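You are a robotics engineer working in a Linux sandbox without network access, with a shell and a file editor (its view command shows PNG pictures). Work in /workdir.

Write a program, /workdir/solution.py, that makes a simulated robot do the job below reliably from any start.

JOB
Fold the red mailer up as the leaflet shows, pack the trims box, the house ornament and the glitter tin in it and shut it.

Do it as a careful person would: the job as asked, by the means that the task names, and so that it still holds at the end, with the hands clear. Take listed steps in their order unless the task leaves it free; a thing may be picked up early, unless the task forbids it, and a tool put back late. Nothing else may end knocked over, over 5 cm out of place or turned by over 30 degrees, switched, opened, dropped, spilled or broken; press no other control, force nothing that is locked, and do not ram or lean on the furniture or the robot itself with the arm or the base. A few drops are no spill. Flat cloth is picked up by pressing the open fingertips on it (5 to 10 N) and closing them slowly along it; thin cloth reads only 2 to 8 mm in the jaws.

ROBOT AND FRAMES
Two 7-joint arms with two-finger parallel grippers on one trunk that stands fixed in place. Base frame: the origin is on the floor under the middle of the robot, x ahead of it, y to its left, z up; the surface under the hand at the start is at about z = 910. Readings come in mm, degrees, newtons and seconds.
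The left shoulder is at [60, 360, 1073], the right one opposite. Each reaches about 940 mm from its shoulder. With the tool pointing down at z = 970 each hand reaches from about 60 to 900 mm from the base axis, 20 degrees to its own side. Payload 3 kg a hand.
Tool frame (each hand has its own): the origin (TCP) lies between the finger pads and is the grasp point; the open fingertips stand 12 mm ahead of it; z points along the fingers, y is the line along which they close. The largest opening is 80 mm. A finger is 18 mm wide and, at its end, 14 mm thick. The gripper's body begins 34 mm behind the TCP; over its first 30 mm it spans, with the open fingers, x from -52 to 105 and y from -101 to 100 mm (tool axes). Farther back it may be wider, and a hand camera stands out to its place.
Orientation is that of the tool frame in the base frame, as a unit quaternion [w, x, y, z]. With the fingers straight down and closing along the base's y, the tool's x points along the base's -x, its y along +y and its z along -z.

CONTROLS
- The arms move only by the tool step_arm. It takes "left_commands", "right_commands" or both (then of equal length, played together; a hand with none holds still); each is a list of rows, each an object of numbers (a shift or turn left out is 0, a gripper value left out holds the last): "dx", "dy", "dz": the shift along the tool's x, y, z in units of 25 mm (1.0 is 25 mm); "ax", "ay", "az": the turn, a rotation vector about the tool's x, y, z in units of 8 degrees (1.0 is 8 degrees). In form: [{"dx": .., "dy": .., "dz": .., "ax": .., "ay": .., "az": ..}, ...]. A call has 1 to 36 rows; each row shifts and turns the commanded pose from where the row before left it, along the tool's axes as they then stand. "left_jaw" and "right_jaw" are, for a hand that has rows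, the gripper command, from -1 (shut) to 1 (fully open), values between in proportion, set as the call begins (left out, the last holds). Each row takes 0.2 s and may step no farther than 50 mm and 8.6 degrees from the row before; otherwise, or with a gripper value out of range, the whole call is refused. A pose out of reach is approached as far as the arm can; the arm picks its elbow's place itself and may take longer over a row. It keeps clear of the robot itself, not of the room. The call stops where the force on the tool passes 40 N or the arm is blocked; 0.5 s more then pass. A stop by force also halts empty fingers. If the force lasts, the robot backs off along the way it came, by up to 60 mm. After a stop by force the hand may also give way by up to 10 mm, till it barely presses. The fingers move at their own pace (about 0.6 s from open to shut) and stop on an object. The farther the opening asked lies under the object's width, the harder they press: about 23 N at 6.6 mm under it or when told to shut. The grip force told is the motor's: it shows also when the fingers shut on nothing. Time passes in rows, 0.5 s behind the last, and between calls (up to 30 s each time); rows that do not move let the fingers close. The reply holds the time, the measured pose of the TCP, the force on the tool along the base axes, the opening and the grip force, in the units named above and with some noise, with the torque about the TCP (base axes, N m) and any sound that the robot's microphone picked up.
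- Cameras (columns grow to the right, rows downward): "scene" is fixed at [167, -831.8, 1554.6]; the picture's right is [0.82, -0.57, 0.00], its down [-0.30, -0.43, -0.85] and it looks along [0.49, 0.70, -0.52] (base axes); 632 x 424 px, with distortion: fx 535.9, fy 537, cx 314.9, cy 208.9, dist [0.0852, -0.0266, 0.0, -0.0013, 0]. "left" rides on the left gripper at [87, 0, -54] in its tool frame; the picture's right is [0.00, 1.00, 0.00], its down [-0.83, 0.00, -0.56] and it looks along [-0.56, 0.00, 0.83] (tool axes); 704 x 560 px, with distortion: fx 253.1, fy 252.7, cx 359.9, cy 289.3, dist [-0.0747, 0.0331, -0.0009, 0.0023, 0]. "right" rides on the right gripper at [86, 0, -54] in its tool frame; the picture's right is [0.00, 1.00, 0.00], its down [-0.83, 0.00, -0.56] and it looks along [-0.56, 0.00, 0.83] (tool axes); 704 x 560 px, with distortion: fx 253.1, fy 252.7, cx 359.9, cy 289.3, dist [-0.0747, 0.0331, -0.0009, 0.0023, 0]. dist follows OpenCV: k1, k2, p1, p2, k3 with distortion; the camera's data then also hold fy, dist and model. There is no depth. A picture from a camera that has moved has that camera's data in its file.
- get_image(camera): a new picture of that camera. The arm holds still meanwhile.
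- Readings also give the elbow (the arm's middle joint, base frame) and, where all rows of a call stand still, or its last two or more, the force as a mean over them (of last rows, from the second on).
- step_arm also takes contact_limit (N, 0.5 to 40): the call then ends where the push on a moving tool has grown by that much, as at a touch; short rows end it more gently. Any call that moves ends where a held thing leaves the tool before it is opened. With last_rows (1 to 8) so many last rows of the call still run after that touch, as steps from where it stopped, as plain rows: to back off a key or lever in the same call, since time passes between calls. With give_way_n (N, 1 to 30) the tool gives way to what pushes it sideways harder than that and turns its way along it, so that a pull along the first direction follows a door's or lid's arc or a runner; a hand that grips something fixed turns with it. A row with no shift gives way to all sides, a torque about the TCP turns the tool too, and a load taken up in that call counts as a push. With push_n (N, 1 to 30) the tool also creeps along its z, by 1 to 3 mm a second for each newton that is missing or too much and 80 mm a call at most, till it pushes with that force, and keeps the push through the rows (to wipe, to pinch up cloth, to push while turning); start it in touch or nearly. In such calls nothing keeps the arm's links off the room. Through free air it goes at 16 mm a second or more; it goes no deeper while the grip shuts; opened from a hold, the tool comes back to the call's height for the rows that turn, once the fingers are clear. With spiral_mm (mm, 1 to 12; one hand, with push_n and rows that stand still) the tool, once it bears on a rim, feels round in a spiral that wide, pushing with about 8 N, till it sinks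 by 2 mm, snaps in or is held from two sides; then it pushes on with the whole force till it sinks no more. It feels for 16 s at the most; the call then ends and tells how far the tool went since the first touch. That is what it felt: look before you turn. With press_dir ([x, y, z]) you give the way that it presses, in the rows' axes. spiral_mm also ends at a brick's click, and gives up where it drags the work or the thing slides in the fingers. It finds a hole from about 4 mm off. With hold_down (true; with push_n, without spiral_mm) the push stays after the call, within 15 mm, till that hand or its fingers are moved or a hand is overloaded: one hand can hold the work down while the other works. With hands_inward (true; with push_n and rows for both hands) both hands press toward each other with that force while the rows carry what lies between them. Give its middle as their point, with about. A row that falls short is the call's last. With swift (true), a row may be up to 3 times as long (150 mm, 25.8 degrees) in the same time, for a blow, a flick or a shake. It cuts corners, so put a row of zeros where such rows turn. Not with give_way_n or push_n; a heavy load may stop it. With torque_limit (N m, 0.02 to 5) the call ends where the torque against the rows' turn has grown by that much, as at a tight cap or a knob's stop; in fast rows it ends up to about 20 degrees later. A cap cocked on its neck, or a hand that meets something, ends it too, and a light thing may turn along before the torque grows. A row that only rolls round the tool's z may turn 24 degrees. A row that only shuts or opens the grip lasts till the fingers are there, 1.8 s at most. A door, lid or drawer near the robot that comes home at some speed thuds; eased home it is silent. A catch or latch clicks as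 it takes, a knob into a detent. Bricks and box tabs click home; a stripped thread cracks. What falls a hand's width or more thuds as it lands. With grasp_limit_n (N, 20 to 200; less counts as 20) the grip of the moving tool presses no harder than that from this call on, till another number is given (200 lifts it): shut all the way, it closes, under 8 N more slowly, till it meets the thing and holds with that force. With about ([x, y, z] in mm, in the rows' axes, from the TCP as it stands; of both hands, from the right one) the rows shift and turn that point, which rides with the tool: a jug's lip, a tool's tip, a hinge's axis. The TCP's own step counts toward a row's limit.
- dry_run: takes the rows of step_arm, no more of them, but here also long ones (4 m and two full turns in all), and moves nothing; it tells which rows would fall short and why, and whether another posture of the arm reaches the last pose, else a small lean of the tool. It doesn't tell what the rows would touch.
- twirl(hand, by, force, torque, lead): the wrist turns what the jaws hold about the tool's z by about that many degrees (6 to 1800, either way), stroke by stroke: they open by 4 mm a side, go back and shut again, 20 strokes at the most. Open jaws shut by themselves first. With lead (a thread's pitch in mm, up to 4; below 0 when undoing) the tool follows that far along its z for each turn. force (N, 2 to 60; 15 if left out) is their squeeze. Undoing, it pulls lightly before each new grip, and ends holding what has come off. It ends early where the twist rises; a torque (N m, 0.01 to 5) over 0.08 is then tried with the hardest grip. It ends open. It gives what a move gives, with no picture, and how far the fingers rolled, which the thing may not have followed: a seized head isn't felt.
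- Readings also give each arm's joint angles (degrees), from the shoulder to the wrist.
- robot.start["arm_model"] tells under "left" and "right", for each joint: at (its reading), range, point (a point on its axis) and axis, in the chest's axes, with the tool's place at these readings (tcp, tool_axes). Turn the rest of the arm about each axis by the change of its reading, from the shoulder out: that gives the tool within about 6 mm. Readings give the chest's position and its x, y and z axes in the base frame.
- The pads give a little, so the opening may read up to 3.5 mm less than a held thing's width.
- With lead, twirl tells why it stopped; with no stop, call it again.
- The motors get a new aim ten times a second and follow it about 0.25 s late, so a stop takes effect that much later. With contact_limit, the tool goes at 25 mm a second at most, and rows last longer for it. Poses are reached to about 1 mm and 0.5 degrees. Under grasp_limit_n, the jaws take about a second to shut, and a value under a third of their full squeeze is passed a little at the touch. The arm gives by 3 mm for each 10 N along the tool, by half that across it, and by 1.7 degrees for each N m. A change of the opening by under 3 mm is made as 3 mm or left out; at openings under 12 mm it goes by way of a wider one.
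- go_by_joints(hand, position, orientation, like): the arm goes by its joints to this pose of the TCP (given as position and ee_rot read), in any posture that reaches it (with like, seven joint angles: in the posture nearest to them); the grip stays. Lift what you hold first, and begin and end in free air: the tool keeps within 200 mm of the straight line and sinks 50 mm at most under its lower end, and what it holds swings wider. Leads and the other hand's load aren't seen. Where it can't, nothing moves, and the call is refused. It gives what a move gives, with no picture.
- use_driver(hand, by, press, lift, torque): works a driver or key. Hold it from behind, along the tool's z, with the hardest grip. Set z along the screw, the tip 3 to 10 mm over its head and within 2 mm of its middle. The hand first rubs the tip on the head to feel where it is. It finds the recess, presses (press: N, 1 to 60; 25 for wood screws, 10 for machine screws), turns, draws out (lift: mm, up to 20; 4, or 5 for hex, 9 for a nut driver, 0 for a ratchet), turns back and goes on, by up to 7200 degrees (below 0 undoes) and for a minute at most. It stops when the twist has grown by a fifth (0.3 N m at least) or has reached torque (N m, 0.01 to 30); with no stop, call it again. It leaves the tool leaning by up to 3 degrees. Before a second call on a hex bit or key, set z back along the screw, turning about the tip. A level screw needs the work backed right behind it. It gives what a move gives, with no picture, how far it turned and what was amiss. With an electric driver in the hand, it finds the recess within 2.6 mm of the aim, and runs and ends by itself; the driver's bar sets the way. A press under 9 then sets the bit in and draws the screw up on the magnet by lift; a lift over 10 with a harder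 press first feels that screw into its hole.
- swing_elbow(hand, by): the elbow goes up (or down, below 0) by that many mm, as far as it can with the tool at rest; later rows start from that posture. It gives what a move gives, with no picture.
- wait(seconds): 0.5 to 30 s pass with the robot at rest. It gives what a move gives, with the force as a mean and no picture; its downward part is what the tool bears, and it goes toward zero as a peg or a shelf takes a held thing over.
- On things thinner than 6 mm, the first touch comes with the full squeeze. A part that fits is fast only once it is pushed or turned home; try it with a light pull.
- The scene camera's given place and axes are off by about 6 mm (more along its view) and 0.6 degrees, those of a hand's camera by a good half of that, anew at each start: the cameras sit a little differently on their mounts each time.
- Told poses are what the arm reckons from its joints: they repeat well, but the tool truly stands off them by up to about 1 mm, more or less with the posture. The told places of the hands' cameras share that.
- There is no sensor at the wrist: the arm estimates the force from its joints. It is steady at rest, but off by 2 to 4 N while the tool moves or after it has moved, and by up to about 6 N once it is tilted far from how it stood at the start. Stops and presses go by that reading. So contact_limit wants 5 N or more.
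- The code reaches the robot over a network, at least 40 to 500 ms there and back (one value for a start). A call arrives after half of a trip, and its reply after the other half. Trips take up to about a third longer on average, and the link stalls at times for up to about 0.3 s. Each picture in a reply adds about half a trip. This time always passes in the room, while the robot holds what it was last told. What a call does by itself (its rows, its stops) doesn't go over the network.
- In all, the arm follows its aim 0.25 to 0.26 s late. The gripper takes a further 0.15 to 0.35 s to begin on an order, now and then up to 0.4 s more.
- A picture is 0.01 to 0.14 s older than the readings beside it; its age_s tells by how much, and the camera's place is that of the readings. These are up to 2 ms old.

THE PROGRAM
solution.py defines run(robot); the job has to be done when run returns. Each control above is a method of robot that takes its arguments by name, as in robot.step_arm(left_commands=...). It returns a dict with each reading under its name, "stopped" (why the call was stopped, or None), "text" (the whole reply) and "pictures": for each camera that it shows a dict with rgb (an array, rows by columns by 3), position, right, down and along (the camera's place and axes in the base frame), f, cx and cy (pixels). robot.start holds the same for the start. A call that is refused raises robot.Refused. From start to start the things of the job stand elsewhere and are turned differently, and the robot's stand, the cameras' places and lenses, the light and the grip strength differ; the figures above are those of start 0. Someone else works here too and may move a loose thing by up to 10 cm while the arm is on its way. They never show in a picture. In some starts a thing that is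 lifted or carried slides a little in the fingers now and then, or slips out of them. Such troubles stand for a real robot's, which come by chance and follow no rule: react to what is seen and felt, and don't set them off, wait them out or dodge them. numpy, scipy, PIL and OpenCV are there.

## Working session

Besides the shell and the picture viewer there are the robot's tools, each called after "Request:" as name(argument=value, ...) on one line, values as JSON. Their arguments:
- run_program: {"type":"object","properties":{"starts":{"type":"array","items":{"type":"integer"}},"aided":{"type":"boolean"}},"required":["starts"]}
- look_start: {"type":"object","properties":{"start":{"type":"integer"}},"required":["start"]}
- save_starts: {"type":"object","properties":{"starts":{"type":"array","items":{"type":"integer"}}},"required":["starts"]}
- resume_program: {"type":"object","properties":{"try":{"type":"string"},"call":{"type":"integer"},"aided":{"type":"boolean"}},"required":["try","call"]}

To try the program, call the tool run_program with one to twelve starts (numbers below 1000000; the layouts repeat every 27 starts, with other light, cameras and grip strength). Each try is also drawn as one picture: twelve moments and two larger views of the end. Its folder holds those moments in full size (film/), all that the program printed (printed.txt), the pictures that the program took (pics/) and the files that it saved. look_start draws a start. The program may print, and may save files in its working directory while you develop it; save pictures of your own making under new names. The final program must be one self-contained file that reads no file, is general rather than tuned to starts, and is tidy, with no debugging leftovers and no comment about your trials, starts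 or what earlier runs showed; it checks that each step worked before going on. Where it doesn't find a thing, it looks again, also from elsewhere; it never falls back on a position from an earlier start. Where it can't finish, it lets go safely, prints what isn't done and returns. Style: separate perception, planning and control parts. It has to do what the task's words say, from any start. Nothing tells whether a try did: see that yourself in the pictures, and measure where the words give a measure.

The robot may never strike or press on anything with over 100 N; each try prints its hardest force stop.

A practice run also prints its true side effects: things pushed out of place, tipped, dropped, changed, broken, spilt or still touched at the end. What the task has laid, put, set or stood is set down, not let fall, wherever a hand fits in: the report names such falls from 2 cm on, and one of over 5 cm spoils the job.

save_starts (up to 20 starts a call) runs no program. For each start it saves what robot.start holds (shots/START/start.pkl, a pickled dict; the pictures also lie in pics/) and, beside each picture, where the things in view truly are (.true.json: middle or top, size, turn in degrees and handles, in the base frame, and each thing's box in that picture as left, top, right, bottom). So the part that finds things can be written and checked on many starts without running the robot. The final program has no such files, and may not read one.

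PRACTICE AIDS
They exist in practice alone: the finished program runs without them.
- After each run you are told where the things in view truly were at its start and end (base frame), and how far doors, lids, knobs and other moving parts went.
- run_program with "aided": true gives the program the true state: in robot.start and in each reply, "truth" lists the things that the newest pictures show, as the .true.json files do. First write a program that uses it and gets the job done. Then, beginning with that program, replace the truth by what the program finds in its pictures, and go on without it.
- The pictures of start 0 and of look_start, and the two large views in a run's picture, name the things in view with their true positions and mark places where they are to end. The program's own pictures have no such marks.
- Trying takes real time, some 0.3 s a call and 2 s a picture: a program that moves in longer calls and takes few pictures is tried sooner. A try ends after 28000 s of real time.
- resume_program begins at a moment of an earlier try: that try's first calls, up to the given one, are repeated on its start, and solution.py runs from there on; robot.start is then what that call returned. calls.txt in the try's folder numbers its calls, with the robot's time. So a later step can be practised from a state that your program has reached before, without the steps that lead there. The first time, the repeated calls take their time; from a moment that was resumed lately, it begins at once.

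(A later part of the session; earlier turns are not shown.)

```bash
cd /workdir && cat src/p7_fold.py
```

```text
class Job(Layout):
    """The leaflet's steps and the packing. Each begins and ends with the hands at their lookouts."""

    TRIES = 7
    ELSEWHERE = ((0, 0), (0, 0), (20, 20), (-15, -20), (25, -10), (-15, 25), (0, 0))

    def begin(self):
        """Looks again after a setback, and brings the mailer back to where the hands work best; or
        a little elsewhere, if they have lacked room or reach there."""
        if self.setbacks:
            self.look()
        ahead, aside = self.ELSEWHERE[self.cramps]
        goal = shift(ahead, aside * (4 if "left inner" in self.world.locked else 1)) @ self.work_pose
        off = inverse(goal) @ self.world.mailer
        if np.linalg.norm(off[:2, 3]) > 15 or abs(yaw_of(off)) > 9:
            hand = "right" if self.world.state["y"] < 130 else "left"
            pose = self.hold_side(hand) if self.world.state["left wing"] > 45 else self.hold_front(hand, 30, 44)
            self.arms.move({hand: [goal @ mirrored(pose, SIDES[hand])]}, step=10)
            self.world.expect(goal)
            self.let_go(hand)
            self.look()

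    def raise_front_wall(self):
        self.look()
        if self.world.state["front"] < 20 and self.setbacks:
            self.lay_out()
            self.look()
        if self.world.state["front"] < 78:
            self.lift_front_wall(0 if self.world.state["front"] < 60 else 40)
        self.require(["front"], 78, 95)
        self.work_pose = self.room.handy_pose(self.work_pose[1, 3])

    def lift_front_wall(self, first):
        """Lifts the wall, from that angle on, and creases it well past upright."""
        start = shift(y=-30) @ front_lift(first, 5)
        self.arms.take_posture("right", ELBOW_OUT)
        self.approach("left", raised(BASE_HOLD, 70), jaw=OPEN)
        self.approach("right", raised(start, 100), start, jaw=OPEN)
        self.check_place("left")
        self.hold_down("left", BASE_HOLD)
        self.go("right", front_lift(first, 5), step=8)
        self.go("right", *[front_lift(a) for a in (*range(0, 30, 3), *range(30, 141, 5)) if a >= first])
        angle = self.crease("right", "front", front_lift, FRONT_FINGER, range(146, 176, 3), 148)
        self.go("right", *[front_lift(a, 3) for a in range(angle - 5, 70, -5)])
        self.arms.forget("right")
        self.go("right", shift(60, 0, 80) @ self.here("right"))
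        self.arms.ease_off("left", 80)
        self.look({"front": 84, "right front ear": -5, "left front ear": -5})

    def raise_back_wall(self):
        self.begin()
        if self.world.state["back"] < 76:
            self.crease_back_wall(self.world.state["back"])
        self.require(["back"], 76, 95)

    def crease_back_wall(self, angle):
        """Raises the wall from that angle, by the lid, and creases it well past upright."""
        if angle < 40:
            self.lift_by_wing(max(angle, 0))
            self.hold_down("right", MIDDLE_HOLD)
            self.go("left", *[folded(("back", a)) @ wing_pinch(10) for a in (*range(58, 77, 3), *range(73, 54, -3))])
            self.arms.ease_off("right", 90)
            self.go("right", raised(FLAP_HOLD, 70), raised(FLAP_HOLD, 50))
            self.arms.forget("right")
            angle = 55
        else:
            self.approach("right", raised(FLAP_HOLD, 70), jaw=60)
            self.approach("left", shift(x=70) @ lid_lever(angle - 6), lid_lever(angle - 6), jaw=OPEN)
        self.hold_down("right", FLAP_HOLD)
        self.go("left", lid_lever(angle), jaw=OPEN, step=12)
        self.go("left", *map(lid_lever, sweep(angle + 3, 143, 4)))
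        self.arms.ease_off("right", 120)
        way = [shift(110, 0, 65) @ back_press(125), raised(back_press(125), 30)]
        self.go("right", *way, back_press(122), jaw=0, settle=True)
        self.go("right", *map(back_press, range(126, 151, 3)))
        angle = self.crease("right", "back", back_press, FRONT_PAD, sweep(153, 168, 2.5), 148.5)
        self.go("right", *map(back_press, np.arange(angle - 4, 122, -4)), *way[::-1], shift(90, 0, 35) @ way[0])
        self.arms.forget("right")
        self.go("left", *map(lid_lever, range(140, 73, -6)))
        self.go("left", shift(x=70) @ self.here("left"), settle=True)
        self.look({"back": 83, "lid": 0, "right back ear": -8, "left back ear": -8})

    def lift_by_wing(self, back):
        """Rolls the blank up by its front wall so that the left hand can pinch a wing, and lays it
        down again with the lid raised. back: the back wall's angle so far."""
        def wing(roll, pitch, fold, *pinch):
            return tipped(roll, -END_U, pitch) @ folded(("back", max(fold, back))) @ wing_pinch(*pinch)

        def over_base(pitch):
            return shift(*apply(tipped(0, 1, pitch), (30, -3, CARD)) - (30, -3, CARD)) @ MIDDLE_HOLD

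        catch, shares = wing(26, -11, 0, 0, -47, -10, 165), sweep(0, 1, 1 / 15)[1:]
        self.approach("left", backed(catch, 70), jaw=OPEN)
        grip = self.hold_front("right", 30)
        self.go("right", *[tipped(26 * k, END_U, 5 * k) @ grip for k in sweep(0.1, 1, 0.1)])
        self.go("left", catch, step=10)
        self.go_both(right=[tipped(26 - 26 * k, END_U, 5 + 5 * k) @ grip for k in shares],
                     left=[wing(26 - 26 * k, 43 * k - 11, 10 * k, 10 * k, 47 * k - 47, 15 * k - 10, 165 + 18 * k)
                           for k in shares])
        self.shut_on_card("left")
        self.let_go("right", 50, 70)
        self.go("right", raised(over_base(32), 60), raised(over_base(32), 2), jaw=60)
        self.go_both(right=[raised(over_base(32 - 32 * k), 1) for k in shares],
                     left=[wing(0, 32 - 32 * k, 10 + 46 * k, 10) for k in shares])

    def fold_ears(self, hand):
        self.begin()
        state = self.world.state
        ears = {f"{hand} back ear": self.fold_back_ear, f"{hand} front ear": self.fold_front_ear}
        open_ears = [ear for ear in ears if state[ear] < 58]
        if open_ears:
            self.hold_front(OTHER[hand], 72, 54, 29)
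            for ear in open_ears:
                ears[ear](hand, state[PANELS[ear][0]])
            self.let_go(OTHER[hand])
            self.look({**dict.fromkeys(open_ears, 70), "back": state["back"] - 2})
        self.require(ears, 58, 100)

    def fold_back_ear(self, hand, wall):
        def beside(skew, out, off):
            way = folded(("back", wall), ("back ear", 32))[:3, :3] @ (out, 0, off)
            return shift(*way) @ back_ear_pinch(32, wall, skew)

        self.approach(hand, raised(beside(25, 65, 8), 50), beside(25, 50, 8), jaw=OPEN)
        self.go(hand, beside(25, 17, 8), beside(25, 15, -6), beside(38, 0, -6), step=10)
        self.go(hand, back_ear_pinch(32, wall), jaw=0)
        self.shut_on_card(hand)
        self.go(hand, *[back_ear_pinch(a, np.interp(a, (32, 50), (wall, 80))) for a in sweep(38, 90, 6)])
        self.go(hand, *[shift(x=-4) @ back_ear_pinch(90, 80)] * 3, jaw=14)
        pushing = back_ear_pinch(90, 80, 27)
        self.go(hand, shift(x=-8) @ pushing, shift(x=-36) @ pushing, step=5)
        way_out = ((-28, -9, 0), (-14, -15, 1), (4, -17, 2), (14, -17, 4), (14, -30, 50))
        self.go(hand, *[shift(*offset) @ pushing for offset in way_out], step=8)
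        self.arms.forget(hand)

    def fold_front_ear(self, hand, wall):
        start, end = front_ear_pinch(22, wall), front_ear_pinch(122, wall)
        self.go(hand, shift(x=45) @ backed(start, 90), backed(start, 70), jaw=60, settle=True)
        self.go(hand, start, step=15)
        self.arms.set_jaws(hand, 5.5)
        self.go(hand, *[front_ear_pinch(a, wall) for a in sweep(27, 122, 5.3)])
        self.go(hand, *[end @ shift(y=7)] * 2, jaw=14)
        self.go(hand, *[end @ shift(y=10)] * 2)
        self.go(hand, *[front_ear_pinch(a, wall) for a in sweep(122, 76, 6.6)])
        self.let_go(hand, 24)
        self.go(hand, shift(60, 0, 40) @ self.here(hand))

    def roll_side(self, hand):
        if not self.setbacks:
            self.arms.clicks = 0
        self.begin()
        if f"{hand} inner" in self.world.locked:
            return
        if self.world.state[f"{hand} outer"] > 80:
            self.approach(hand, raised(side_pinch(28, 46), 80), side_pinch(28, 46), jaw=34)
            self.lock_side(hand)
        elif hand == "right":
            self.roll_first_side()
        else:
            self.roll_second_side()
        self.look()

    def roll_first_side(self):
        """The right side, with both walls held upright so that their ears let the top down."""
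        grip = self.hold_front("left", 45)
        self.raise_side("right", grip, END_U)
        self.go("left", folded(("front", 90 - self.world.state["front"])) @ grip, step=3)
        self.go("right", *map(side_roll, range(68, 153, 4)))
        self.let_go("left", 20)
        self.go("left", shift(40, 0, 170) @ self.here("left"), shift(30, -40, 70) @ lid_prop(90), jaw=0)
        self.go("left", raised(lid_prop(63), 50), lid_prop(63))
        slack = self.arms.force("left")
        self.go("left", lid_prop(91), step=10)
        try:
            if np.linalg.norm(self.arms.force("left") - slack) > 8:      # the back ear is caught on the top's end
                self.go("right", *map(side_roll, (*range(148, 131, -4), *range(132, 153, 4))))
            self.roll_inner_wall("right")
        finally:
            self.go("left", lid_prop(86), raised(lid_prop(86), 55), shift(120, -100, 55) @ lid_prop(86))
            self.arms.forget("left")
        self.lock_side("right")

    def roll_second_side(self):
        """The left side, whose ears are pressed in further first, now that the walls are stiff."""
        grip = self.hold_front("right", 58)
        for wall in ("back", "front"):
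            near = shift(x=18) @ ear_press(wall, 70)
            clear = shift(25, -15 * (wall == "back"), 45) @ near
            self.retire("left")
            self.approach("left", clear, near, jaw=OPEN)
            self.go("left", *[ear_press(wall, a) for a in (*range(62, 163, 5), *range(155, 60, -8))], near, clear)
            self.arms.forget("left")
        self.retire("left")
        self.raise_side("left", grip, 100)
        self.go("left", *map(side_roll, range(68, 153, 4)))
        self.let_go("right", 20)
        self.go("right", shift(120, 0, 40) @ self.here("right"))
        self.roll_inner_wall("left")
        self.lock_side("left")

    def raise_side(self, hand, grip, pivot):
        """Rolls the mailer up for a finger to get under the side flap, which stays on the finger as
        the mailer is laid down again."""
        roll, shares = bearing(np.sqrt((pivot + 220) ** 2 - 140 ** 2), 140), sweep(0, 1, 1 / 15)[1:]
        under = side_catch(roll, -pivot, 0, 30)
        self.go(hand, make_pose(LOBBY, under), jaw=ROLL_OPENING)
        self.go(hand, shift(36, 0, 35) @ under, settle=True)
        self.go(OTHER[hand], *[tipped(roll * k, pivot) @ grip for k in sweep(0.1, 1, 0.1)])
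        self.go(hand, under, step=15)
        self.go_both(**{OTHER[hand]: [tipped(roll - roll * k, pivot) @ grip for k in shares],
                        hand: [side_catch(roll - roll * k, -pivot, 65 * k * (0.7 + 0.3 * k), 30 - 30 * k)
                               for k in shares]})

    def roll_inner_wall(self, hand):
        self.go(hand, *map(side_roll, range(156, 237, 4)))
        if self.arms.force(hand)[2] > 14:
            raise Trouble(f"the {hand} wall didn't roll in")
        for opening in (38, 28):
            self.go(hand, *[side_pinch(opening, 49, 18)] * 3, jaw=opening)
        self.go(hand, *[side_pinch(14, 46)] * 3, jaw=18)

    def lock_side(self, hand):
        """Pinches the inner wall to the outer one, time and again, and presses its tabs into the slots."""
        arms = self.arms
        for pinches in range(24):
            self.go(hand, *[side_pinch(11, 46)] * 4, jaw=0)
            if arms.opening(hand) < 5:
                break
            if arms.opening(hand) < 9.7 + 0.03 * pinches:
                self.go(hand, *[side_pinch(11, 42)] * 2, jaw=14)
                arms.set_jaws(hand, 8.6)
                self.press_wall(hand, 31, lambda: arms.clicks)
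            if arms.clicks:
                break
            arms.set_jaws(hand, arms.opening(hand) + 5, rows=2)
        arms.forget(hand)
        self.go(hand, *[side_pinch(11, 42)] * 2, jaw=16)
        self.press_wall(hand, 30, lambda: arms.force(hand)[2] > 24)
        self.let_go(hand)
        if not arms.clicks:
            raise Trouble(f"the {hand} wall's tabs didn't click home")
        self.world.state.update(rolled_side(hand), front=88, back=89)
        self.world.locked.update(rolled_side(hand))

    def press_wall(self, hand, force, enough):
        """Presses on the side wall's top with the palm, with up to that force, till it is enough."""
        z = 34.0
        for _ in range(7):
            self.go(hand, *[side_pinch(11, z)] * 3)
            if enough():
                break
            z -= np.clip((force - self.arms.force(hand)[2]) / 2, -2, 6)
        self.go(hand, *[side_pinch(11, 41)] * 3)

    def pack(self, name):
        world = self.world
        if self.setbacks:
            for hand in SIDES:
                self.stand_by(hand)
            self.look()
            self.seek(name)
        if not self.is_packed(name):
            self.begin()
            self.put_in(name)
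        world.packed[name] = inverse(world.mailer) @ world.things[name]
        self.look()

    def put_in(self, name):
        """Lays a thing in its slot; or in the middle, on top, if another has slipped out of its own."""
        arms, world = self.arms, self.world
        strays = sum(abs(pose[0, 3] - SLOT_U * SLOTS[other]) > 9 for other, pose in world.packed.items())
        side = 0 if strays else SLOTS[name]
        hand, grasp = self.pick_up(name, plain=True)
        facing = turn("z", -90 - yaw_of(grasp))
        end = world.mailer @ raised(slot_pose(side), (0, 3, 20)[strays]) @ facing @ grasp
        inward = -side * world.mailer[:3, 0]

        def over(height, way):
            return shift(*inward * way) @ raised(end, height)

        self.carry(hand, name, grasp, shift(*-20 * world.mailer[:3, 1]) @ over(95, 12), over(84, 12))
        self.check_place(*SIDES)
        arms.move({hand: [over(12, 8), over(2, 0), end]}, step=12, carrying=True)
        width = arms.opening(hand)
        arms.move({hand: [end] * 4}, {hand: width + 7})
        world.things[name] = world.mailer @ shift(SLOT_U * side, 3, CARD) @ facing
        arms.forget(hand)
        if side:                                 # the inner finger nudges it out, to make room for the third
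            arms.move({hand: [end, end, over(0, -1.5), over(0, -3), over(0, -3)]}, {hand: width - 1})
            arms.move({hand: [over(0, 1.5)] * 2}, {hand: width + 5})
        arms.move({hand: [over(25, 6), over(90, 12), over(90, 12)]}, step=15)
        arms.forget(hand)
        if not world.track_thing([arms.view(hand)], name) or not self.is_packed(name):
            raise Trouble(f"the {name} isn't seen in the box")

    def is_packed(self, name):
        u, v, _ = apply(inverse(self.world.mailer), self.world.things[name][:3, 3])
        return abs(u) < OUTER_U - 20 and abs(v) < BACK_V - 15

    def fold_wings(self):
        self.work_pose = self.room.handy_pose(min(self.work_pose[1, 3], 100))
        self.begin()
        for hand in ("left", "right"):
            if self.world.state[f"{hand} wing"] < 86:
                self.fold_wing(hand)
        self.require(["left wing", "right wing"], 86, 105)

    def fold_wing(self, hand):
        self.hold_front(OTHER[hand], 42, 44)
        start = shift(y=12) @ wing_press(0)
        self.approach(hand, shift(50, -50, 60) @ start, shift(45, 0, 20) @ start, start, jaw=OPEN)
        self.go(hand, *map(wing_press, (*range(0, 100, 6), *range(102, 175, 4), *range(168, 70, -8))),
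                shift(30, -20, 20) @ wing_press(72))
        self.arms.forget(hand)
        self.let_go(OTHER[hand], distance=110)
        self.look({f"{hand} wing": 91})

    def fold_tuck(self):
        self.begin()
        state = self.world.state
        if state["tuck"] < 42:
            self.crease_tuck(state["lid"], state["tuck"])
        self.require(["tuck"], 42)

    def hold_left_wall(self):
        self.approach("left", shift(90, 0, 90) @ TOP_HOLD, raised(TOP_HOLD, 20), jaw=70)
        self.check_place("left")
        self.hold_down("left", TOP_HOLD, 18)

    def leave_left_wall(self):
        self.arms.ease_off("left", 8)
        self.go("left", shift(70, 0, 30) @ self.here("left"))
        self.arms.forget("left")

    def crease_tuck(self, lid, angle):
        """Pinches the tuck flap, which stands at that angle, and folds it with the lid drawn back."""
        start, first = tuck_pinch(lid, angle), max(angle, 15 - lid)
        self.approach("right", shift(30, -40, 10) @ backed(start, 50), backed(start, 50), jaw=50)
        self.hold_left_wall()
        self.go("right", start, step=15)
        self.go("right", *[tuck_pinch(lid, first)] * 3, jaw=0)
        self.shut_on_card("right")
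        self.go("right", *[tuck_pinch(lid - (lid + 11) * k, first + (102 - first) * k) for k in sweep(0, 1, 1 / 17)])
        rest = max(lid - 40, 0)
        self.go("right", *[tuck_pinch(rest - (rest + 11) * k, 54 + 48 * k) for k in sweep(7 / 8, 0, 1 / 8)])
        self.let_go("right", 30, 45)
        self.leave_left_wall()
        self.look({"lid": rest, "tuck": 50})

    def clear_side_walls(self):
        """Draws things that have slid to a side wall out of the way of the lid's wings."""
        world = self.world
        for _ in range(4):
            name = max(world.packed, key=world.outer_edge)
            u, excess = world.packed[name][0, 3], world.outer_edge(name) - (WING_U - CARD)
            if excess < 0 or world.state["lid"] > 12:
                return
            hand, start = "right" if u > 0 else "left", thing_drag(abs(u) - 17)
            end, way = shift(x=-excess - 5) @ start, (shift(0, -30, 110), shift(0, -7, 45), shift(z=4))
            self.approach(hand, way[0] @ start, jaw=OPEN)
            self.check_place(*SIDES)
            self.go(hand, way[1] @ start, way[2] @ start, step=12, settle=True)
            self.go(hand, raised(start, -3), raised(start, -3), raised(end, -3), raised(end, -3), way[2] @ end, step=2)
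            self.go(hand, way[1] @ end, way[0] @ end, step=15)
            self.arms.forget(hand)
            self.look()

    def shut_lid(self):
        if self.setbacks:
            self.fold_tuck()
        self.clear_side_walls()
        lid, tuck = self.world.state["lid"], self.world.state["tuck"]
        inside = lid > 80 or lid > 58 and tuck > 90
        stroke = list(map(lid_press, sweep(lid - 4, 93, 0.9))) if inside else closing_stroke(lid, min(tuck, 75))
        self.approach("right", shift(40, -70, 35) @ stroke[0], raised(stroke[0], 25), jaw=STRADDLE)
        self.hold_left_wall()
        self.go("right", *stroke, *stroke[-1:] * 10, step=10)
        felt = min(lid_reached(self.here("right", True)), 91)
        self.go("right", raised(stroke[-1], 90), step=10)
        self.arms.forget("right")
        self.leave_left_wall()
        self.look({"lid": felt, "tuck": 179 - felt})
        if felt < 88:
            raise Trouble(f"the lid resists at {felt:.0f} degrees")
        self.require(["lid"], 87)

    def steps(self):
        return [("find the mailer and the things", self.survey),
                ("lay the blank out", self.lay_out),
                ("raise the front wall", self.raise_front_wall),
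                ("raise the back wall", self.raise_back_wall),
                *[(f"fold the {hand} ears in", partial(self.fold_ears, hand)) for hand in ("left", "right")],
                *[(f"roll the {hand} wall in", partial(self.roll_side, hand)) for hand in ("right", "left")],
                *[(f"pack the {name}", partial(self.pack, name)) for name in SLOTS],
                ("fold the lid's wings", self.fold_wings),
                ("fold the tuck flap", self.fold_tuck),
                ("shut the lid", self.shut_lid)]

    def attempt(self, name, step):
        """Does a step. After a trouble the hands go back to free air and the step begins anew, with
        a new look. Tells whether it got done."""
        self.cramps = 0
        for self.setbacks in range(self.TRIES):
            try:
                step()
                return True
            except Trouble as trouble:
                print(f"Trying to {name}: {trouble}.")
                self.cramps += isinstance(trouble, OutOfReach)
                self.arms.go_back()
        return False

    def give_up(self):
        """Leaves the hands open and clear of everything."""
        for hand in SIDES:
            with suppress(Trouble):
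                self.arms.set_jaws(hand, OPEN)
                self.stand_by(hand)
```

```bash
cd /workdir && cat src/p5_control.py && cat solution.py
```

```text
# =================================================================================================
# Control
# =================================================================================================

class OutOfReach(Trouble):
    """The arm can't follow a path; nothing of its last part was moved."""


class Blocked(Trouble):
    """A hand has met something on its way."""


class LostGrip(Trouble):
    """What a hand held has left its fingers."""


def rotation_between(a, b):
    return Rotation.from_matrix(a[:3, :3].T @ b[:3, :3]).as_rotvec(degrees=True)


def lean_and_azimuth(pose, hand):
    """The hand's lean as a rotation vector, and its camera's azimuth within the wrist's range."""
    z = pose[:3, 2]
    axis = np.cross((0, 0, -1.0), z)
    size = np.linalg.norm(axis)
    lean = axis / max(size, 1e-9) * bearing(-z[2], size)
    x = Rotation.from_rotvec(-lean, degrees=True).apply(pose[:3, 0])
    lowest = (-70 if hand == "left" else -290) - 60 * z[1]
    return lean, (bearing(x[0], x[1]) - lowest) % 360 + lowest


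def between(a, b, hand, step, swing=7.5, least=1):
    """Poses from a to b, no more than a step and a swing apart, b included."""
    way, rotation = b[:3, 3] - a[:3, 3], rotation_between(a, b)
    angle = np.linalg.norm(rotation)
    if angle < 25:
        def axes(k):
            return a[:3, :3] @ Rotation.from_rotvec(rotation * k, degrees=True).as_matrix()
    else:
        (lean, azimuth), (end_lean, end_azimuth) = lean_and_azimuth(a, hand), lean_and_azimuth(b, hand)
        angle = abs(end_azimuth - azimuth) + np.linalg.norm(end_lean - lean)

        def axes(k):
            leaning = Rotation.from_rotvec(lean + (end_lean - lean) * k, degrees=True).as_matrix()
            return leaning @ downward(azimuth + (end_azimuth - azimuth) * k)[:3, :3]
    count = int(np.ceil(max(np.linalg.norm(way) / step, angle / swing, least) - 1e-6))
    return [make_pose(a[:3, 3] + way * k, axes(k)) for k in np.arange(1, count + 1) / count]


def rows_along(poses):
    rows = []
    for a, b in zip(poses, poses[1:]):
        values = [*apply(inverse(a), b[:3, 3]) / 25, *rotation_between(a, b) / 8]
        rows.append(dict(zip(("dx", "dy", "dz", "ax", "ay", "az"), map(float, values))))
    return rows


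ELBOW_UP = (0, -25, 20, 143, 35, 36, -45)        # joint angles of either arm at its lookout
ELBOW_OUT = (-80, 45, 125, 142, -55, 40, 30)


class Arms:
    """Moves the hands along base frame poses and keeps the newest readings."""

    ROWS = 36

    def __init__(self, robot):
        self.robot, self.reading = robot, robot.start
        self.aim = {hand: self.pose(hand) for hand in SIDES}
        self.asked = dict.fromkeys(SIDES, OPEN)
        self.leaning = {}                        # hand: how its aim was shifted to press straight
        self.trail = []                          # (poses, openings) that lead back to free air
        self.clicks = 0

    def pose(self, hand):
        quaternion = np.roll(self.reading[f"{hand}_ee_rot"], -1)
        return make_pose(self.reading[f"{hand}_position"], Rotation.from_quat(quaternion).as_matrix())

    def force(self, hand):
        return np.array(self.reading[f"{hand}_force"])

    def opening(self, hand):
        return self.reading[f"{hand}_gripper_width"]

    def view(self, camera, picture=None):
        if picture is None:
            reply = self.robot.get_image(camera=camera)
            self.clicks += "click" in self._heard(reply)
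            picture = reply["pictures"][camera]
        hands = {hand: (self.pose(hand), self.opening(hand), np.array(self.reading[f"{hand}_elbow"]))
                 for hand in SIDES}
        return View(camera, picture, hands)

    def reaches(self, paths):
        """Whether the arms can follow the paths, told without moving."""
        return self._in_reach({f"{hand}_commands": rows_along([self.aim[hand], *poses[:self.ROWS]])
                               for hand, poses in self._fill(paths, 120, 25).items()})

    def move(self, paths, jaws=None, step=40.0, settle=False, carrying=False, **options):
        """Moves each hand through its poses. jaws: the openings asked as the move begins.
        settle: the move ends in free air, where the aim can be set to the measured pose.
        carrying: it is a trouble if what the fingers hold leaves them."""
        ahead = self._fill(paths, step)
        openings = {f"{hand}_jaw": float(opening) * 2 / OPEN - 1 for hand, opening in (jaws or {}).items()}
        self.trail.append(({hand: [self.aim[hand]] for hand in paths}, dict(self.asked)))
        self.asked.update(jaws or {})
        while any(ahead.values()):
            commands = {f"{hand}_commands": rows_along([self.aim[hand], *poses[:self.ROWS]])
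                        for hand, poses in ahead.items()}
            length = max(sum(np.abs(list(row.values())).sum() for row in rows) for rows in commands.values())
            if length > 2.5 and not self._in_reach(commands):
                raise OutOfReach(f"a move of the {' and '.join(paths)} hand is out of reach")
            try:
                self.reading = self.robot.step_arm(**commands, **openings, **options)
            except self.robot.Refused as refusal:
                raise Trouble(f"a move was refused: {refusal}")
            self.clicks += "click" in self._heard(self.reading)
            stop = self.reading["stopped"]
            row = re.search(r"row (\d+)", stop or "")
            done = min(int(row.group(1)) - 1 if row else self.ROWS, len(next(iter(ahead.values()))) - bool(stop))
            for hand, poses in ahead.items():
                self.trail[-1][0][hand] += poses[:done]
                self.aim[hand] = self.trail[-1][0][hand][-1]
            ahead = {hand: poses[done:] for hand, poses in ahead.items()}
            if not stop:
                continue
            self.aim.update({hand: self.pose(hand) for hand in paths})
            if "held thing" not in stop:
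                raise Blocked(stop.split(";")[0])
            if carrying:
                self.forget(*paths)
                raise LostGrip("the thing left the fingers")
            ahead = self._fill(ahead, step)
        if settle:
            self.aim.update({hand: self.pose(hand) for hand in paths})

    def take_posture(self, hand, joints):
        """Keeps the tool's pose, in free air, and bends the arm about as the joint angles say."""
        if np.abs(np.subtract(self.reading[f"{hand}_joint angles"], joints)[[0, 2]]).max() < 45:
            return
        quaternion = np.roll(Rotation.from_matrix(self.aim[hand][:3, :3]).as_quat(), 1)
        try:
            self.reading = self.robot.go_by_joints(hand=hand, position=self.aim[hand][:3, 3].tolist(),
                                                   orientation=quaternion.tolist(), like=list(joints))
        except self.robot.Refused:
            return
        self.aim[hand] = self.pose(hand)

    def set_jaws(self, hand, opening, rows=4):
        """Gives the fingers time to get to the opening or to meet something. Tells where they are."""
        self.move({hand: [self.aim[hand]] * rows}, {hand: opening})
        return self.opening(hand)

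    def press(self, hand, pose, force):
        """Presses down at the pose and stays so, without dragging what is under the fingers."""
        self.move({hand: [raised(pose, 3)]})
        options = dict(press_dir=[float(-a) for a in pose[2, :3]], hold_down=True)
        self.leaning[hand] = np.zeros(3)
        for push in (9, force):
            self.move({hand: [self.aim[hand]] * 5}, push_n=push, **options)
        self.leaning[hand] = self.force(hand) * (0.3, 0.3, 0)
        self.move({hand: [shift(*self.leaning[hand]) @ self.aim[hand]] * 2}, push_n=force, **options)
        del self.trail[-3:]

    def ease_off(self, hand, height=20.0):
        """Ends a press."""
        start = shift(*-self.leaning.pop(hand)) @ self.aim[hand]
        try:
            self.move({hand: [raised(start, 9), raised(start, 9 + height)]}, step=3, settle=True)
        except Trouble:
            self.move({hand: [raised(self.aim[hand], height)]}, step=3, settle=True)
        self.trail.pop()

    def forget(self, *hands):
        """The hands are in free air, so their ways there need never be gone back."""
        for (poses, _), hand in itertools.product(self.trail, hands):
            poses.pop(hand, None)
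        self.trail = [entry for entry in self.trail if entry[0]]

    def go_back(self):
        """Takes the hands back the way they came, opening them where they had closed."""
        for hand in list(self.leaning):
            self.ease_off(hand)
        trail = list(self.trail)
        for poses, openings in reversed(trail):
            try:
                self.move({hand: path[::-1] for hand, path in poses.items()}, step=20)
                for hand in poses:
                    if openings[hand] > self.asked[hand]:
                        self.set_jaws(hand, openings[hand])
            except Trouble:
                continue
        self.trail = []

    def _fill(self, paths, step, swing=7.5):
        """Lists of poses, a row apart, that lead the hands through their paths in step."""
        filled = {hand: [self.aim[hand]] for hand in paths}
        for index in range(max(map(len, paths.values()))):
            legs = {hand: (filled[hand][-1], path[min(index, len(path) - 1)], hand, step, swing)
                    for hand, path in paths.items()}
            count = max(len(between(*leg)) for leg in legs.values())
            for hand, leg in legs.items():
                filled[hand] += between(*leg, count)
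        return {hand: poses[1:] for hand, poses in filled.items()}

    def _in_reach(self, commands):
        try:
            return self.robot.dry_run(**commands)["text"].startswith("every row is in reach")
        except self.robot.Refused:
            return False

    @staticmethod
    def _heard(reply):
        return "".join(line for line in reply["text"].splitlines() if line.startswith("heard"))

import sys; sys.path.insert(0,'/workdir')
import dev
def run(robot): dev.start(robot)
```

```bash
cd /workdir && cat src/p6_job.py && cat src/p8_run.py
```

```text
# =================================================================================================
# The job
# =================================================================================================

OTHER = {"right": "left", "left": "right"}
SURVEY = ((0, 70, -100, 20, 240), (-40, 80, -160, 32, 230), (-40, 170, 115, -20, 250))
SEARCH = ((600, -150), (720, -50), (520, -280), (620, 250), (700, -300), (700, 400))


class Worker:
    """Looks and moves relative to the mailer. A left hand's poses are the right one's, mirrored."""

    def __init__(self, robot):
        self.arms, self.world = Arms(robot), World(910.0)
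        self.room = self.work_pose = None
        self.setbacks = 0                        # how often the present step has gone wrong
        self.cramps = 0                          # and how often that was for lack of room or reach

    def at(self, hand, pose):
        return self.world.mailer @ mirrored(pose, SIDES[hand])

    def go(self, hand, *poses, jaw=None, **options):
        self.arms.move({hand: [self.at(hand, pose) for pose in poses]},
                       None if jaw is None else {hand: jaw}, **options)

    def go_both(self, **paths):
        self.arms.move({hand: [self.at(hand, pose) for pose in poses] for hand, poses in paths.items()})

    def here(self, hand, measured=False):
        pose = self.arms.pose(hand) if measured else self.arms.aim[hand]
        return mirrored(inverse(self.world.mailer) @ pose, SIDES[hand])

    def approach(self, hand, *poses, jaw):
        """From free air to the first pose, which the hand turns for in the lobby, and on."""
        self.go(hand, make_pose(LOBBY, poses[0]), jaw=jaw)
        self.arms.forget(hand)
        self.go(hand, *poses, settle=True)

    def retire(self, hand, lookout=LOOKOUTS[0]):
        """From free air to the lookout."""
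        here = self.here(hand)
        if np.abs(here - lookout).max() > 12:
            far = np.linalg.norm(here[:3, 3] - LOOKOUTS[0][:3, 3]) > 70
            lobby = make_pose((*LOBBY[:2], max(LOBBY[2], here[2, 3])), here)
            self.go(hand, *[lobby] * int(far), lookout, lookout)
        self.arms.forget(hand)
        self.arms.take_posture(hand, ELBOW_UP)

    def look(self, moved=None):
        """Brings the hands to their lookouts and measures the mailer, with more views if it isn't as
        expected. moved: crease: the angle it should now have."""
        world, views, moved = self.world, [], moved or {}
        suspects = sorted(CREASES, key=lambda name: name not in moved) if self.setbacks else moved
        for lookout, cameras in zip(LOOKOUTS, (SIDES, (*SIDES, "scene"))):
            for hand in SIDES:
                self.retire(hand, lookout)
            views += [self.arms.view(camera) for camera in cameras]
            state, share = world.track(views, moved, suspects)
            if share > 0.62 and all(abs(state[name] - moved.get(name, world.state[name])) < 15 for name in CREASES):
                break
        if share < 0.6:
            raise Trouble("the mailer isn't seen as it should be")
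        world.accept(state)
        world.track_packed(views)

    def drift(self, *hands):
        """How far the hands' cameras show the mailer off its place, and the share of its rims found."""
        state, share = self.world.locate([self.arms.view(hand) for hand in hands], self.world.state)
        return np.linalg.norm(mailer_pose(state)[:3, 3] - self.world.mailer[:3, 3]), share

    def check_place(self, *hands):
        """Makes sure, just before a touch, that the mailer is still where it was measured."""
        distance, share = self.drift(*hands)
        if share > 0.55 and distance > 6:
            raise Trouble("the mailer has moved")
        if share < 0.35 and not self.setbacks:
            raise Trouble("the mailer isn't seen where it was")

    def shut_on_card(self, hand, least=1.5, most=8.0):
        if not least < self.arms.set_jaws(hand, 0) < most:
            raise Trouble(f"the {hand} hand missed the card")

    def hold_front(self, hand, u, height=34.0, pitch=0.0):
        """Pinches the front wall. Gives the hand's pose."""
        pose = front_pinch(u, self.world.state["front"], height, pitch)
        self.approach(hand, make_pose((u + 20, FRONT_V - 10, 160), pose), raised(pose, 70), jaw=36)
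        self.check_place(hand)
        self.go(hand, pose, step=15, settle=True)
        self.shut_on_card(hand)
        return pose

    def hold_side(self, hand):
        """Pinches the hand's own side wall, once that is rolled in. Gives the hand's pose."""
        self.approach(hand, shift(x=60) @ backed(SIDE_HOLD, 90), backed(SIDE_HOLD, 60), jaw=34)
        self.check_place(hand)
        self.go(hand, SIDE_HOLD, step=15, settle=True)
        self.shut_on_card(hand, 5, 13)
        return SIDE_HOLD

    def let_go(self, hand, opening=30.0, distance=60.0):
        self.arms.set_jaws(hand, opening, rows=3)
        self.go(hand, backed(self.here(hand), distance))
        self.arms.forget(hand)

    def hold_down(self, hand, pose, force=25.0):
        self.arms.press(hand, self.at(hand, pose), force)

    def crease(self, hand, wall, pose_at, tool_point, angles, goal):
        """Presses a wall on through the angles till it is at the goal or resists. Gives the last."""
        for angle in angles:
            self.go(hand, pose_at(angle), pose_at(angle))
            if fold_reached(self.here(hand, True), tool_point, wall) > goal or self.arms.force(hand)[2] > 20:
                break
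        return angle

    def require(self, names, least, most=180):
        for name in names:
            if not least <= self.world.state[name] <= most:
                raise Trouble(f"the {name} stands at {self.world.state[name]:.0f} degrees")


class Layout(Worker):
    """Surveys the counter, moves the things about and lays the blank out at the counter's edge."""

    def overlook(self, station):
        """Both hands look at the flat blank from one of the survey's stations."""
        ahead, aside, azimuth, pitch, distance = station
        x, y, z = np.clip(apply(self.world.mailer, BLANK_MIDDLE), (520, 0, 0), (640, 180, 2000))
        poses = {hand: placed((x + ahead, y - side * aside, z), downward(side * azimuth, pitch), (0, 0, distance))
                 for hand, side in SIDES.items()}
        self.travel(**poses)
        return [self.arms.view(hand) for hand in SIDES]

    def travel(self, **poses):
        """Up, over and down."""
        aim = self.arms.aim
        self.arms.move({hand: [risen(hand, aim[hand], 0.9 * max(pose[2, 3] - aim[hand][2, 3], 0)), pose, pose, pose]
                        for hand, pose in poses.items()}, settle=True)
        self.arms.forget(*poses)

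    def stand_by(self, hand, aside=380):
        self.travel(**{hand: placed((430, 10 - aside * SIDES[hand], self.world.state["z"] + 290), downward(180))})

    def glance(self, place, azimuth, pitch, y):
        """A view from a place overhead, in a list: by the hand that works at that y, or else by the
        other one. The list is empty if neither gets there."""
        for hand in sorted(SIDES, key=lambda hand: SIDES[hand] * (y - 150)):
            with suppress(OutOfReach):
                self.stand_by(OTHER[hand])
                self.travel(**{hand: placed(place, downward(azimuth * SIDES[hand], pitch))})
                return [self.arms.view(hand)]
        return []

    def survey(self):
        world = self.world
        first = [self.arms.view(*pair) for pair in self.arms.robot.start["pictures"].items()]
        world.state, _ = search_blank(first, world.state)
        views = [view for station in SURVEY for view in self.overlook(station)] + [self.arms.view("scene")]
        world.state, _ = search_blank(views, world.state)
        if not world.calibrate(views):
            raise Trouble("the flat blank wasn't found")
        edge = find_counter_edge(views + first, world.state)
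        if edge is None:
            raise Trouble("the counter's edge wasn't found")
        for aside in (190, 380):
            self.stand_by("right", aside)
            views.append(self.arms.view("right"))
        for name in world.find_things(views, THINGS):
            views += self.seek(name)
        self.room = Room(carve_heights(views + first, world.state), world.state["z"], edge).without(world.things)
        self.work_pose = choose_work_pose(self.room)

    def seek(self, name):
        """Looks for a thing from above, where it was last and here and there. Gives the views."""
        world, views, stations = self.world, [], list(SEARCH)
        if name in world.things:
            x, y = world.things[name][:2, 3]
            stations.insert(0, (min(x - 30, 700), y))
        for x, y in stations:
            latest = self.glance((x, y, world.state["z"] + 290), 180, 10, y)
            views += latest
            if found := latest and not world.find_things(latest, [name]):
                break
        if found or name in world.things and world.find_fallen(views, name):
            near = self.look_down(name)          # in a single view a thing on its edge can pass for a flat one
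            if found and world.track_thing(near, name) or world.find_fallen(near, name):
                return views
        raise Trouble(f"the {name} wasn't found")

    def look_down(self, name):
        """Two views straight down, beside a thing."""
        x, y, z = self.world.things[name][:3, 3]
        views = [view for ahead, aside in ((-50, -50), (0, 50))
                 for view in self.glance((min(x + ahead, 790), y + aside, z + 260), -20, -35, y)]
        if not views:
            raise OutOfReach(f"no hand gets over the {name}")
        return views

    def look_round(self, name):
        """Sees more exactly how much room there is round a thing."""
        views, state = self.look_down(name), self.world.state
        self.room = self.room.lowered(np.minimum(carve_heights(views, state),
                                                 slope_heights(views, state, self.world.things[name][:2, 3])))
        if not self.world.track_thing(views, name):
            self.seek(name)

    def look_at_blank(self):
        views = self.overlook(SURVEY[0])
        state, share = self.world.locate(views, self.world.state)
        if share < 0.7:
            views += self.overlook(SURVEY[1])
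            state, share = self.world.locate(views, search_blank(views, state)[0])
        if share < 0.6:
            raise Trouble("the flat blank wasn't found")
        self.world.expect(mailer_pose(state))

    def room_for(self, name, state=None, but=None):
        """The room with the mailer and the other things in it."""
        others = {other: pose for other, pose in self.world.things.items() if other not in (name, but)}
        return self.room.holding(others, state or self.world.state)

    def routes(self, name, hand, end, points, loaded=False):
        """Ways for the hand to a pose, the best first."""
        start, places = self.arms.aim[hand], [LOBBY]
        if loaded:
            places += itertools.product((190, 240, 290), (-25, 30), (start[2, 3] - self.room.z, 115))
        detours = [apply(self.world.mailer, np.multiply(place, (side, 1, 1))) for place in places
                   for side in (1, -1) if place is LOBBY or side * (self.world.state["y"] - start[1, 3]) > 0]
        ways = plan_routes(self.room_for(name), hand, start, end, points, [start[:3, 3]] * loaded + detours, loaded)
        return [poses for cost, poses in ways if cost < ways[0][0] + 8]

    def choose_grasp(self, name, plain, sequel=None):
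        """The hand, its grasp in the thing's frame and its way there; None if none has room.
        sequel(hand, grasp): the ranked ways to go on from a grasp."""
        pose = self.world.things[name]
        grasps = plan_grasps(self.room_for(name), name, pose, plain)
        if sequel:
            grasps = ranked([(cost + way[0], hand, grasp) for cost, hand, grasp in thinned(grasps, pose)
                             for way in sequel(hand, grasp)[:1]], np.inf)
        for _, hand, grasp in grasps[:12]:
            self.stand_by(OTHER[hand])
            route = self.routes(name, hand, way_down(pose @ grasp)[0], hand_points(GRASP_OPENING))[0]
            if self.arms.reaches({hand: route + way_down(pose @ grasp)}):
                return hand, grasp, route
        return None

    def come_over(self, hand, name, route, opening):
        """Takes the route to above a thing. Tells whether that is still where it was."""
        before = self.world.things[name]
        self.arms.move({hand: [*route, route[-1]]}, {hand: opening}, settle=True)
        self.arms.forget(hand)
        if not self.world.track_thing([self.arms.view(hand)], name):
            self.seek(name)
            return False
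        return displacement(name, before, self.world.things[name]) < 10

    def pick_up(self, name, plain, sequel=None):
        """Takes a thing, with a plain grasp or with any; makes room for that first if need be.
        Gives the hand and its pose in the thing's frame."""
        looked, wary = False, True
        for _ in range(8):
            if self.world.standing_height(name):
                self.topple(name)
            elif choice := self.choose_grasp(name, plain, sequel):
                hand, grasp, route = choice
                if not self.come_over(hand, name, route, GRASP_OPENING):
                    continue
                try:
                    if self.grip(hand, name, grasp, wary):
                        return hand, grasp
                    wary = False
                except Blocked:
                    self.map_obstacle(hand, name)
            elif not looked:
                self.look_round(name)
                looked = True
            elif plain and self.choose_grasp(name, False):
                self.park(name, self.room.reserving([], self.work_pose))
            else:
                self.make_room(name)
        raise Trouble(f"the {name} could not be taken")

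    def grip(self, hand, name, grasp, wary):
        """From above a thing down to it and, with it, up a little. Tells whether it was caught.
        wary: a last look from close by has to show it in its place."""
        arms, world, place = self.arms, self.world, self.world.things[name]
        above, near, pose = way_down(place @ grasp)
        arms.move({hand: [near]}, step=10, contact_limit=12, settle=True)
        if not wary or world.track_thing([arms.view(hand)], name) and displacement(name, place, world.things[name]) < 8:
            arms.move({hand: [pose]}, step=8, contact_limit=12)
            if 44 < arms.set_jaws(hand, 0, rows=5) < 64:
                arms.move({hand: [raised(pose, 10), near]}, step=15, carrying=True)
                return True
            arms.set_jaws(hand, GRASP_OPENING)
        arms.move({hand: [near, above]}, step=20)
        arms.forget(hand)
        return False

    def map_obstacle(self, hand, name):
        """What stopped a hand over a thing may stand under either end of the gripper. A look tells."""
        ends = [[(x, y * side, -40) for x, y in ((-19, 60), (19, 60), (19, 101), (-19, 101))] for side in (1, -1)]
        self.room = self.room.filled(apply(self.arms.pose(hand), ends))
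        print(f"The {hand} hand met something beside the {name}.")
        self.arms.go_back()
        self.look_round(name)

    def make_room(self, name):
        """Takes away a neighbour that hems a thing in, or else pushes the thing."""
        things = self.world.things
        distances = {other: np.linalg.norm(things[other][:3, 3] - things[name][:3, 3]) for other in things
                     if other != name and other not in self.world.packed}
        neighbour = next((other for other in sorted(distances, key=distances.get)
                          if distances[other] < 170 and self.choose_grasp(other, False)), None)
        helps = neighbour and plan_grasps(self.room_for(name, None, neighbour), name, things[name], False)
        if not helps and self.push_free(name):
            return
        if not neighbour:
            raise OutOfReach(f"there is no room to take the {name}")
        self.park(neighbour, self.room.reserving([], self.work_pose, things[name]))

    def push_free(self, name):
        """Pushes a thing that is hemmed in to where it can be taken. Tells whether there is a way."""
        for _, hand, poses, end in plan_pushes(self.room_for(name), name, self.world.things[name])[:10]:
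            if self.push(name, hand, poses):
                self.world.things[name] = end
                self.seek(name)
                return True
        return False

    def topple(self, name):
        """Lays a thing flat that has come to stand on an edge."""
        ways = plan_topples(self.room_for(name), name, self.world.things[name], self.world.standing_height(name))
        if not any(self.push(name, hand, poses) for _, hand, poses in ways[:10]):
            raise OutOfReach(f"there is no room to lay the {name} flat")
        self.seek(name)

    def push(self, name, hand, poses):
        """Takes the shut fingers down to the first pose, through the others and up, if the arm can."""
        arms = self.arms
        self.stand_by(OTHER[hand])
        route = self.routes(name, hand, raised(way_down(poses[0])[0], 30), hand_points(0))[0]
        if not arms.reaches({hand: route + poses}):
            return False
        arms.move({hand: route}, {hand: 0}, settle=True)
        arms.move({hand: way_down(poses[0])}, step=10)
        arms.move({hand: poses}, step=5)
        arms.move({hand: way_down(poses[-2])[::-1]}, step=15, settle=True)
        arms.forget(hand)
        return True

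    def carry(self, hand, name, grasp, *poses):
        load = apply(inverse(grasp), thing_points(name) - (0, 0, 8))
        routes = self.routes(name, hand, poses[0], np.vstack([hand_points(50), load]), loaded=True)
        route = next((route for route in routes[:8] if self.arms.reaches({hand: route})), routes[0])
        self.arms.move({hand: [*route, *poses[1:], poses[-1]]}, step=25, carrying=True, settle=True)

    def park(self, name, taken):
        """Sets a thing down where it is out of the way and easy to take."""
        arms, things = self.arms, self.world.things

        def spots(hand, grasp):
            later = self.room_for(name, open_box(self.work_pose))
            return plan_parking(self.room_for(name), later, taken, name, things[name], hand, grasp)

        hand, grasp = self.pick_up(name, False, spots)
        spot = next((spot for _, spot in spots(hand, grasp)[:10] if arms.reaches({hand: way_down(spot @ grasp)})),
                    things[name])
        above, near, pose = way_down(spot @ grasp)
        self.carry(hand, name, grasp, near)
        arms.move({hand: [raised(pose, 0.7)] * 2}, step=8, carrying=True)
        arms.set_jaws(hand, GRASP_OPENING)
        arms.forget(hand)
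        things[name] = spot
        self.come_over(hand, name, [near, above], GRASP_OPENING)

    def lay_out(self):
        """Clears the way and slides the blank till its front wall stands out over the edge."""
        for name in THINGS if self.setbacks else ():
            self.seek(name)
        seen, unsettled = False, set() if self.setbacks else set(THINGS)
        for _ in range(24):
            off = inverse(self.work_pose) @ self.world.mailer
            arrived = abs(off[0, 3]) < 12 and -10 < off[1, 3] < 3 and abs(yaw_of(off)) < 2
            path = [self.world.mailer] if arrived else plan_slide(self.room, self.world.mailer, self.work_pose)
            taken = self.room.reserving(path, self.work_pose)
            gaps = {name: taken.clearance([pose], thing_points(name))[0] for name, pose in self.world.things.items()}
            movers = [name for name in sorted(gaps, key=gaps.get)
                      if gaps[name] < 4 or arrived and name in unsettled and self.is_awkward(name)]
            if movers:
                self.park(movers[0], taken)
                unsettled.discard(movers[0])
                seen = False
            elif not seen:
                self.look_at_blank()
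                seen = True
            elif arrived:
                return
            else:
                self.slide(path)
                seen = False
        raise Trouble("the blank didn't get to the counter's edge")

    def is_awkward(self, name):
        """Whether a thing will be hard to take once the box stands in the arm's way."""
        later = self.room_for(name, open_box(self.room.handy_pose(self.work_pose[1, 3])))
        return not ranked(plan_grasps(later, name, self.world.things[name], False), 2)

    def slide(self, path):
        """Slides the blank along as much of the path as the hands can with one hold, and as it follows."""
        arms = self.arms

        def cage(poses, gap, height=0.0):
            return {hand: [raised(pose @ notch_pose(*notch, gap), height) for pose in poses]
                    for hand, notch in notches.items()}

        for count, notches in plan_strokes(self.room.holding(self.world.things), path)[:8]:
            above, stroke = cage(path[:1], 5, 60), cage([*path[:count:3], path[count - 1]], 0)
            if arms.reaches({hand: above[hand] + stroke[hand] for hand in SIDES}):
                break
        else:
            raise OutOfReach("the blank can't be slid from where it lies")
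        arms.move(cage(path[:1] * 3, 5, 60), dict.fromkeys(SIDES, NOTCH_OPENING), settle=True)
        arms.forget(*SIDES)
        self.check_place(*SIDES)
        try:
            arms.move(cage(path[:1], 5, 5), step=15, settle=True)
            arms.move(cage(path[:1], 5, -0.4), step=2)
            arms.move(cage(path[:1], 0.8, -0.4), step=3)
            for stage in np.array_split(np.array(path[:count]), 1 + count // 5):
                arms.move(cage(stage, 0.8, -0.4), step=9)
                self.world.expect(stage[-1])
                if self.drift(*SIDES)[0] > 10:
                    break
            arms.move(cage(stage[-1:], 2, 6), step=3)
        finally:
            arms.move({hand: [raised(arms.aim[hand], 55)] for hand in SIDES}, step=20)
            arms.forget(*SIDES)


def run(robot):
    job = Job(robot)
    steps = job.steps()
    for index, (name, step) in enumerate(steps):
        if not job.attempt(name, step):
            job.give_up()
            print("Not done:", "; ".join(name for name, _ in steps[index:]))
            return
    print("The mailer is folded, packed and shut.")
```

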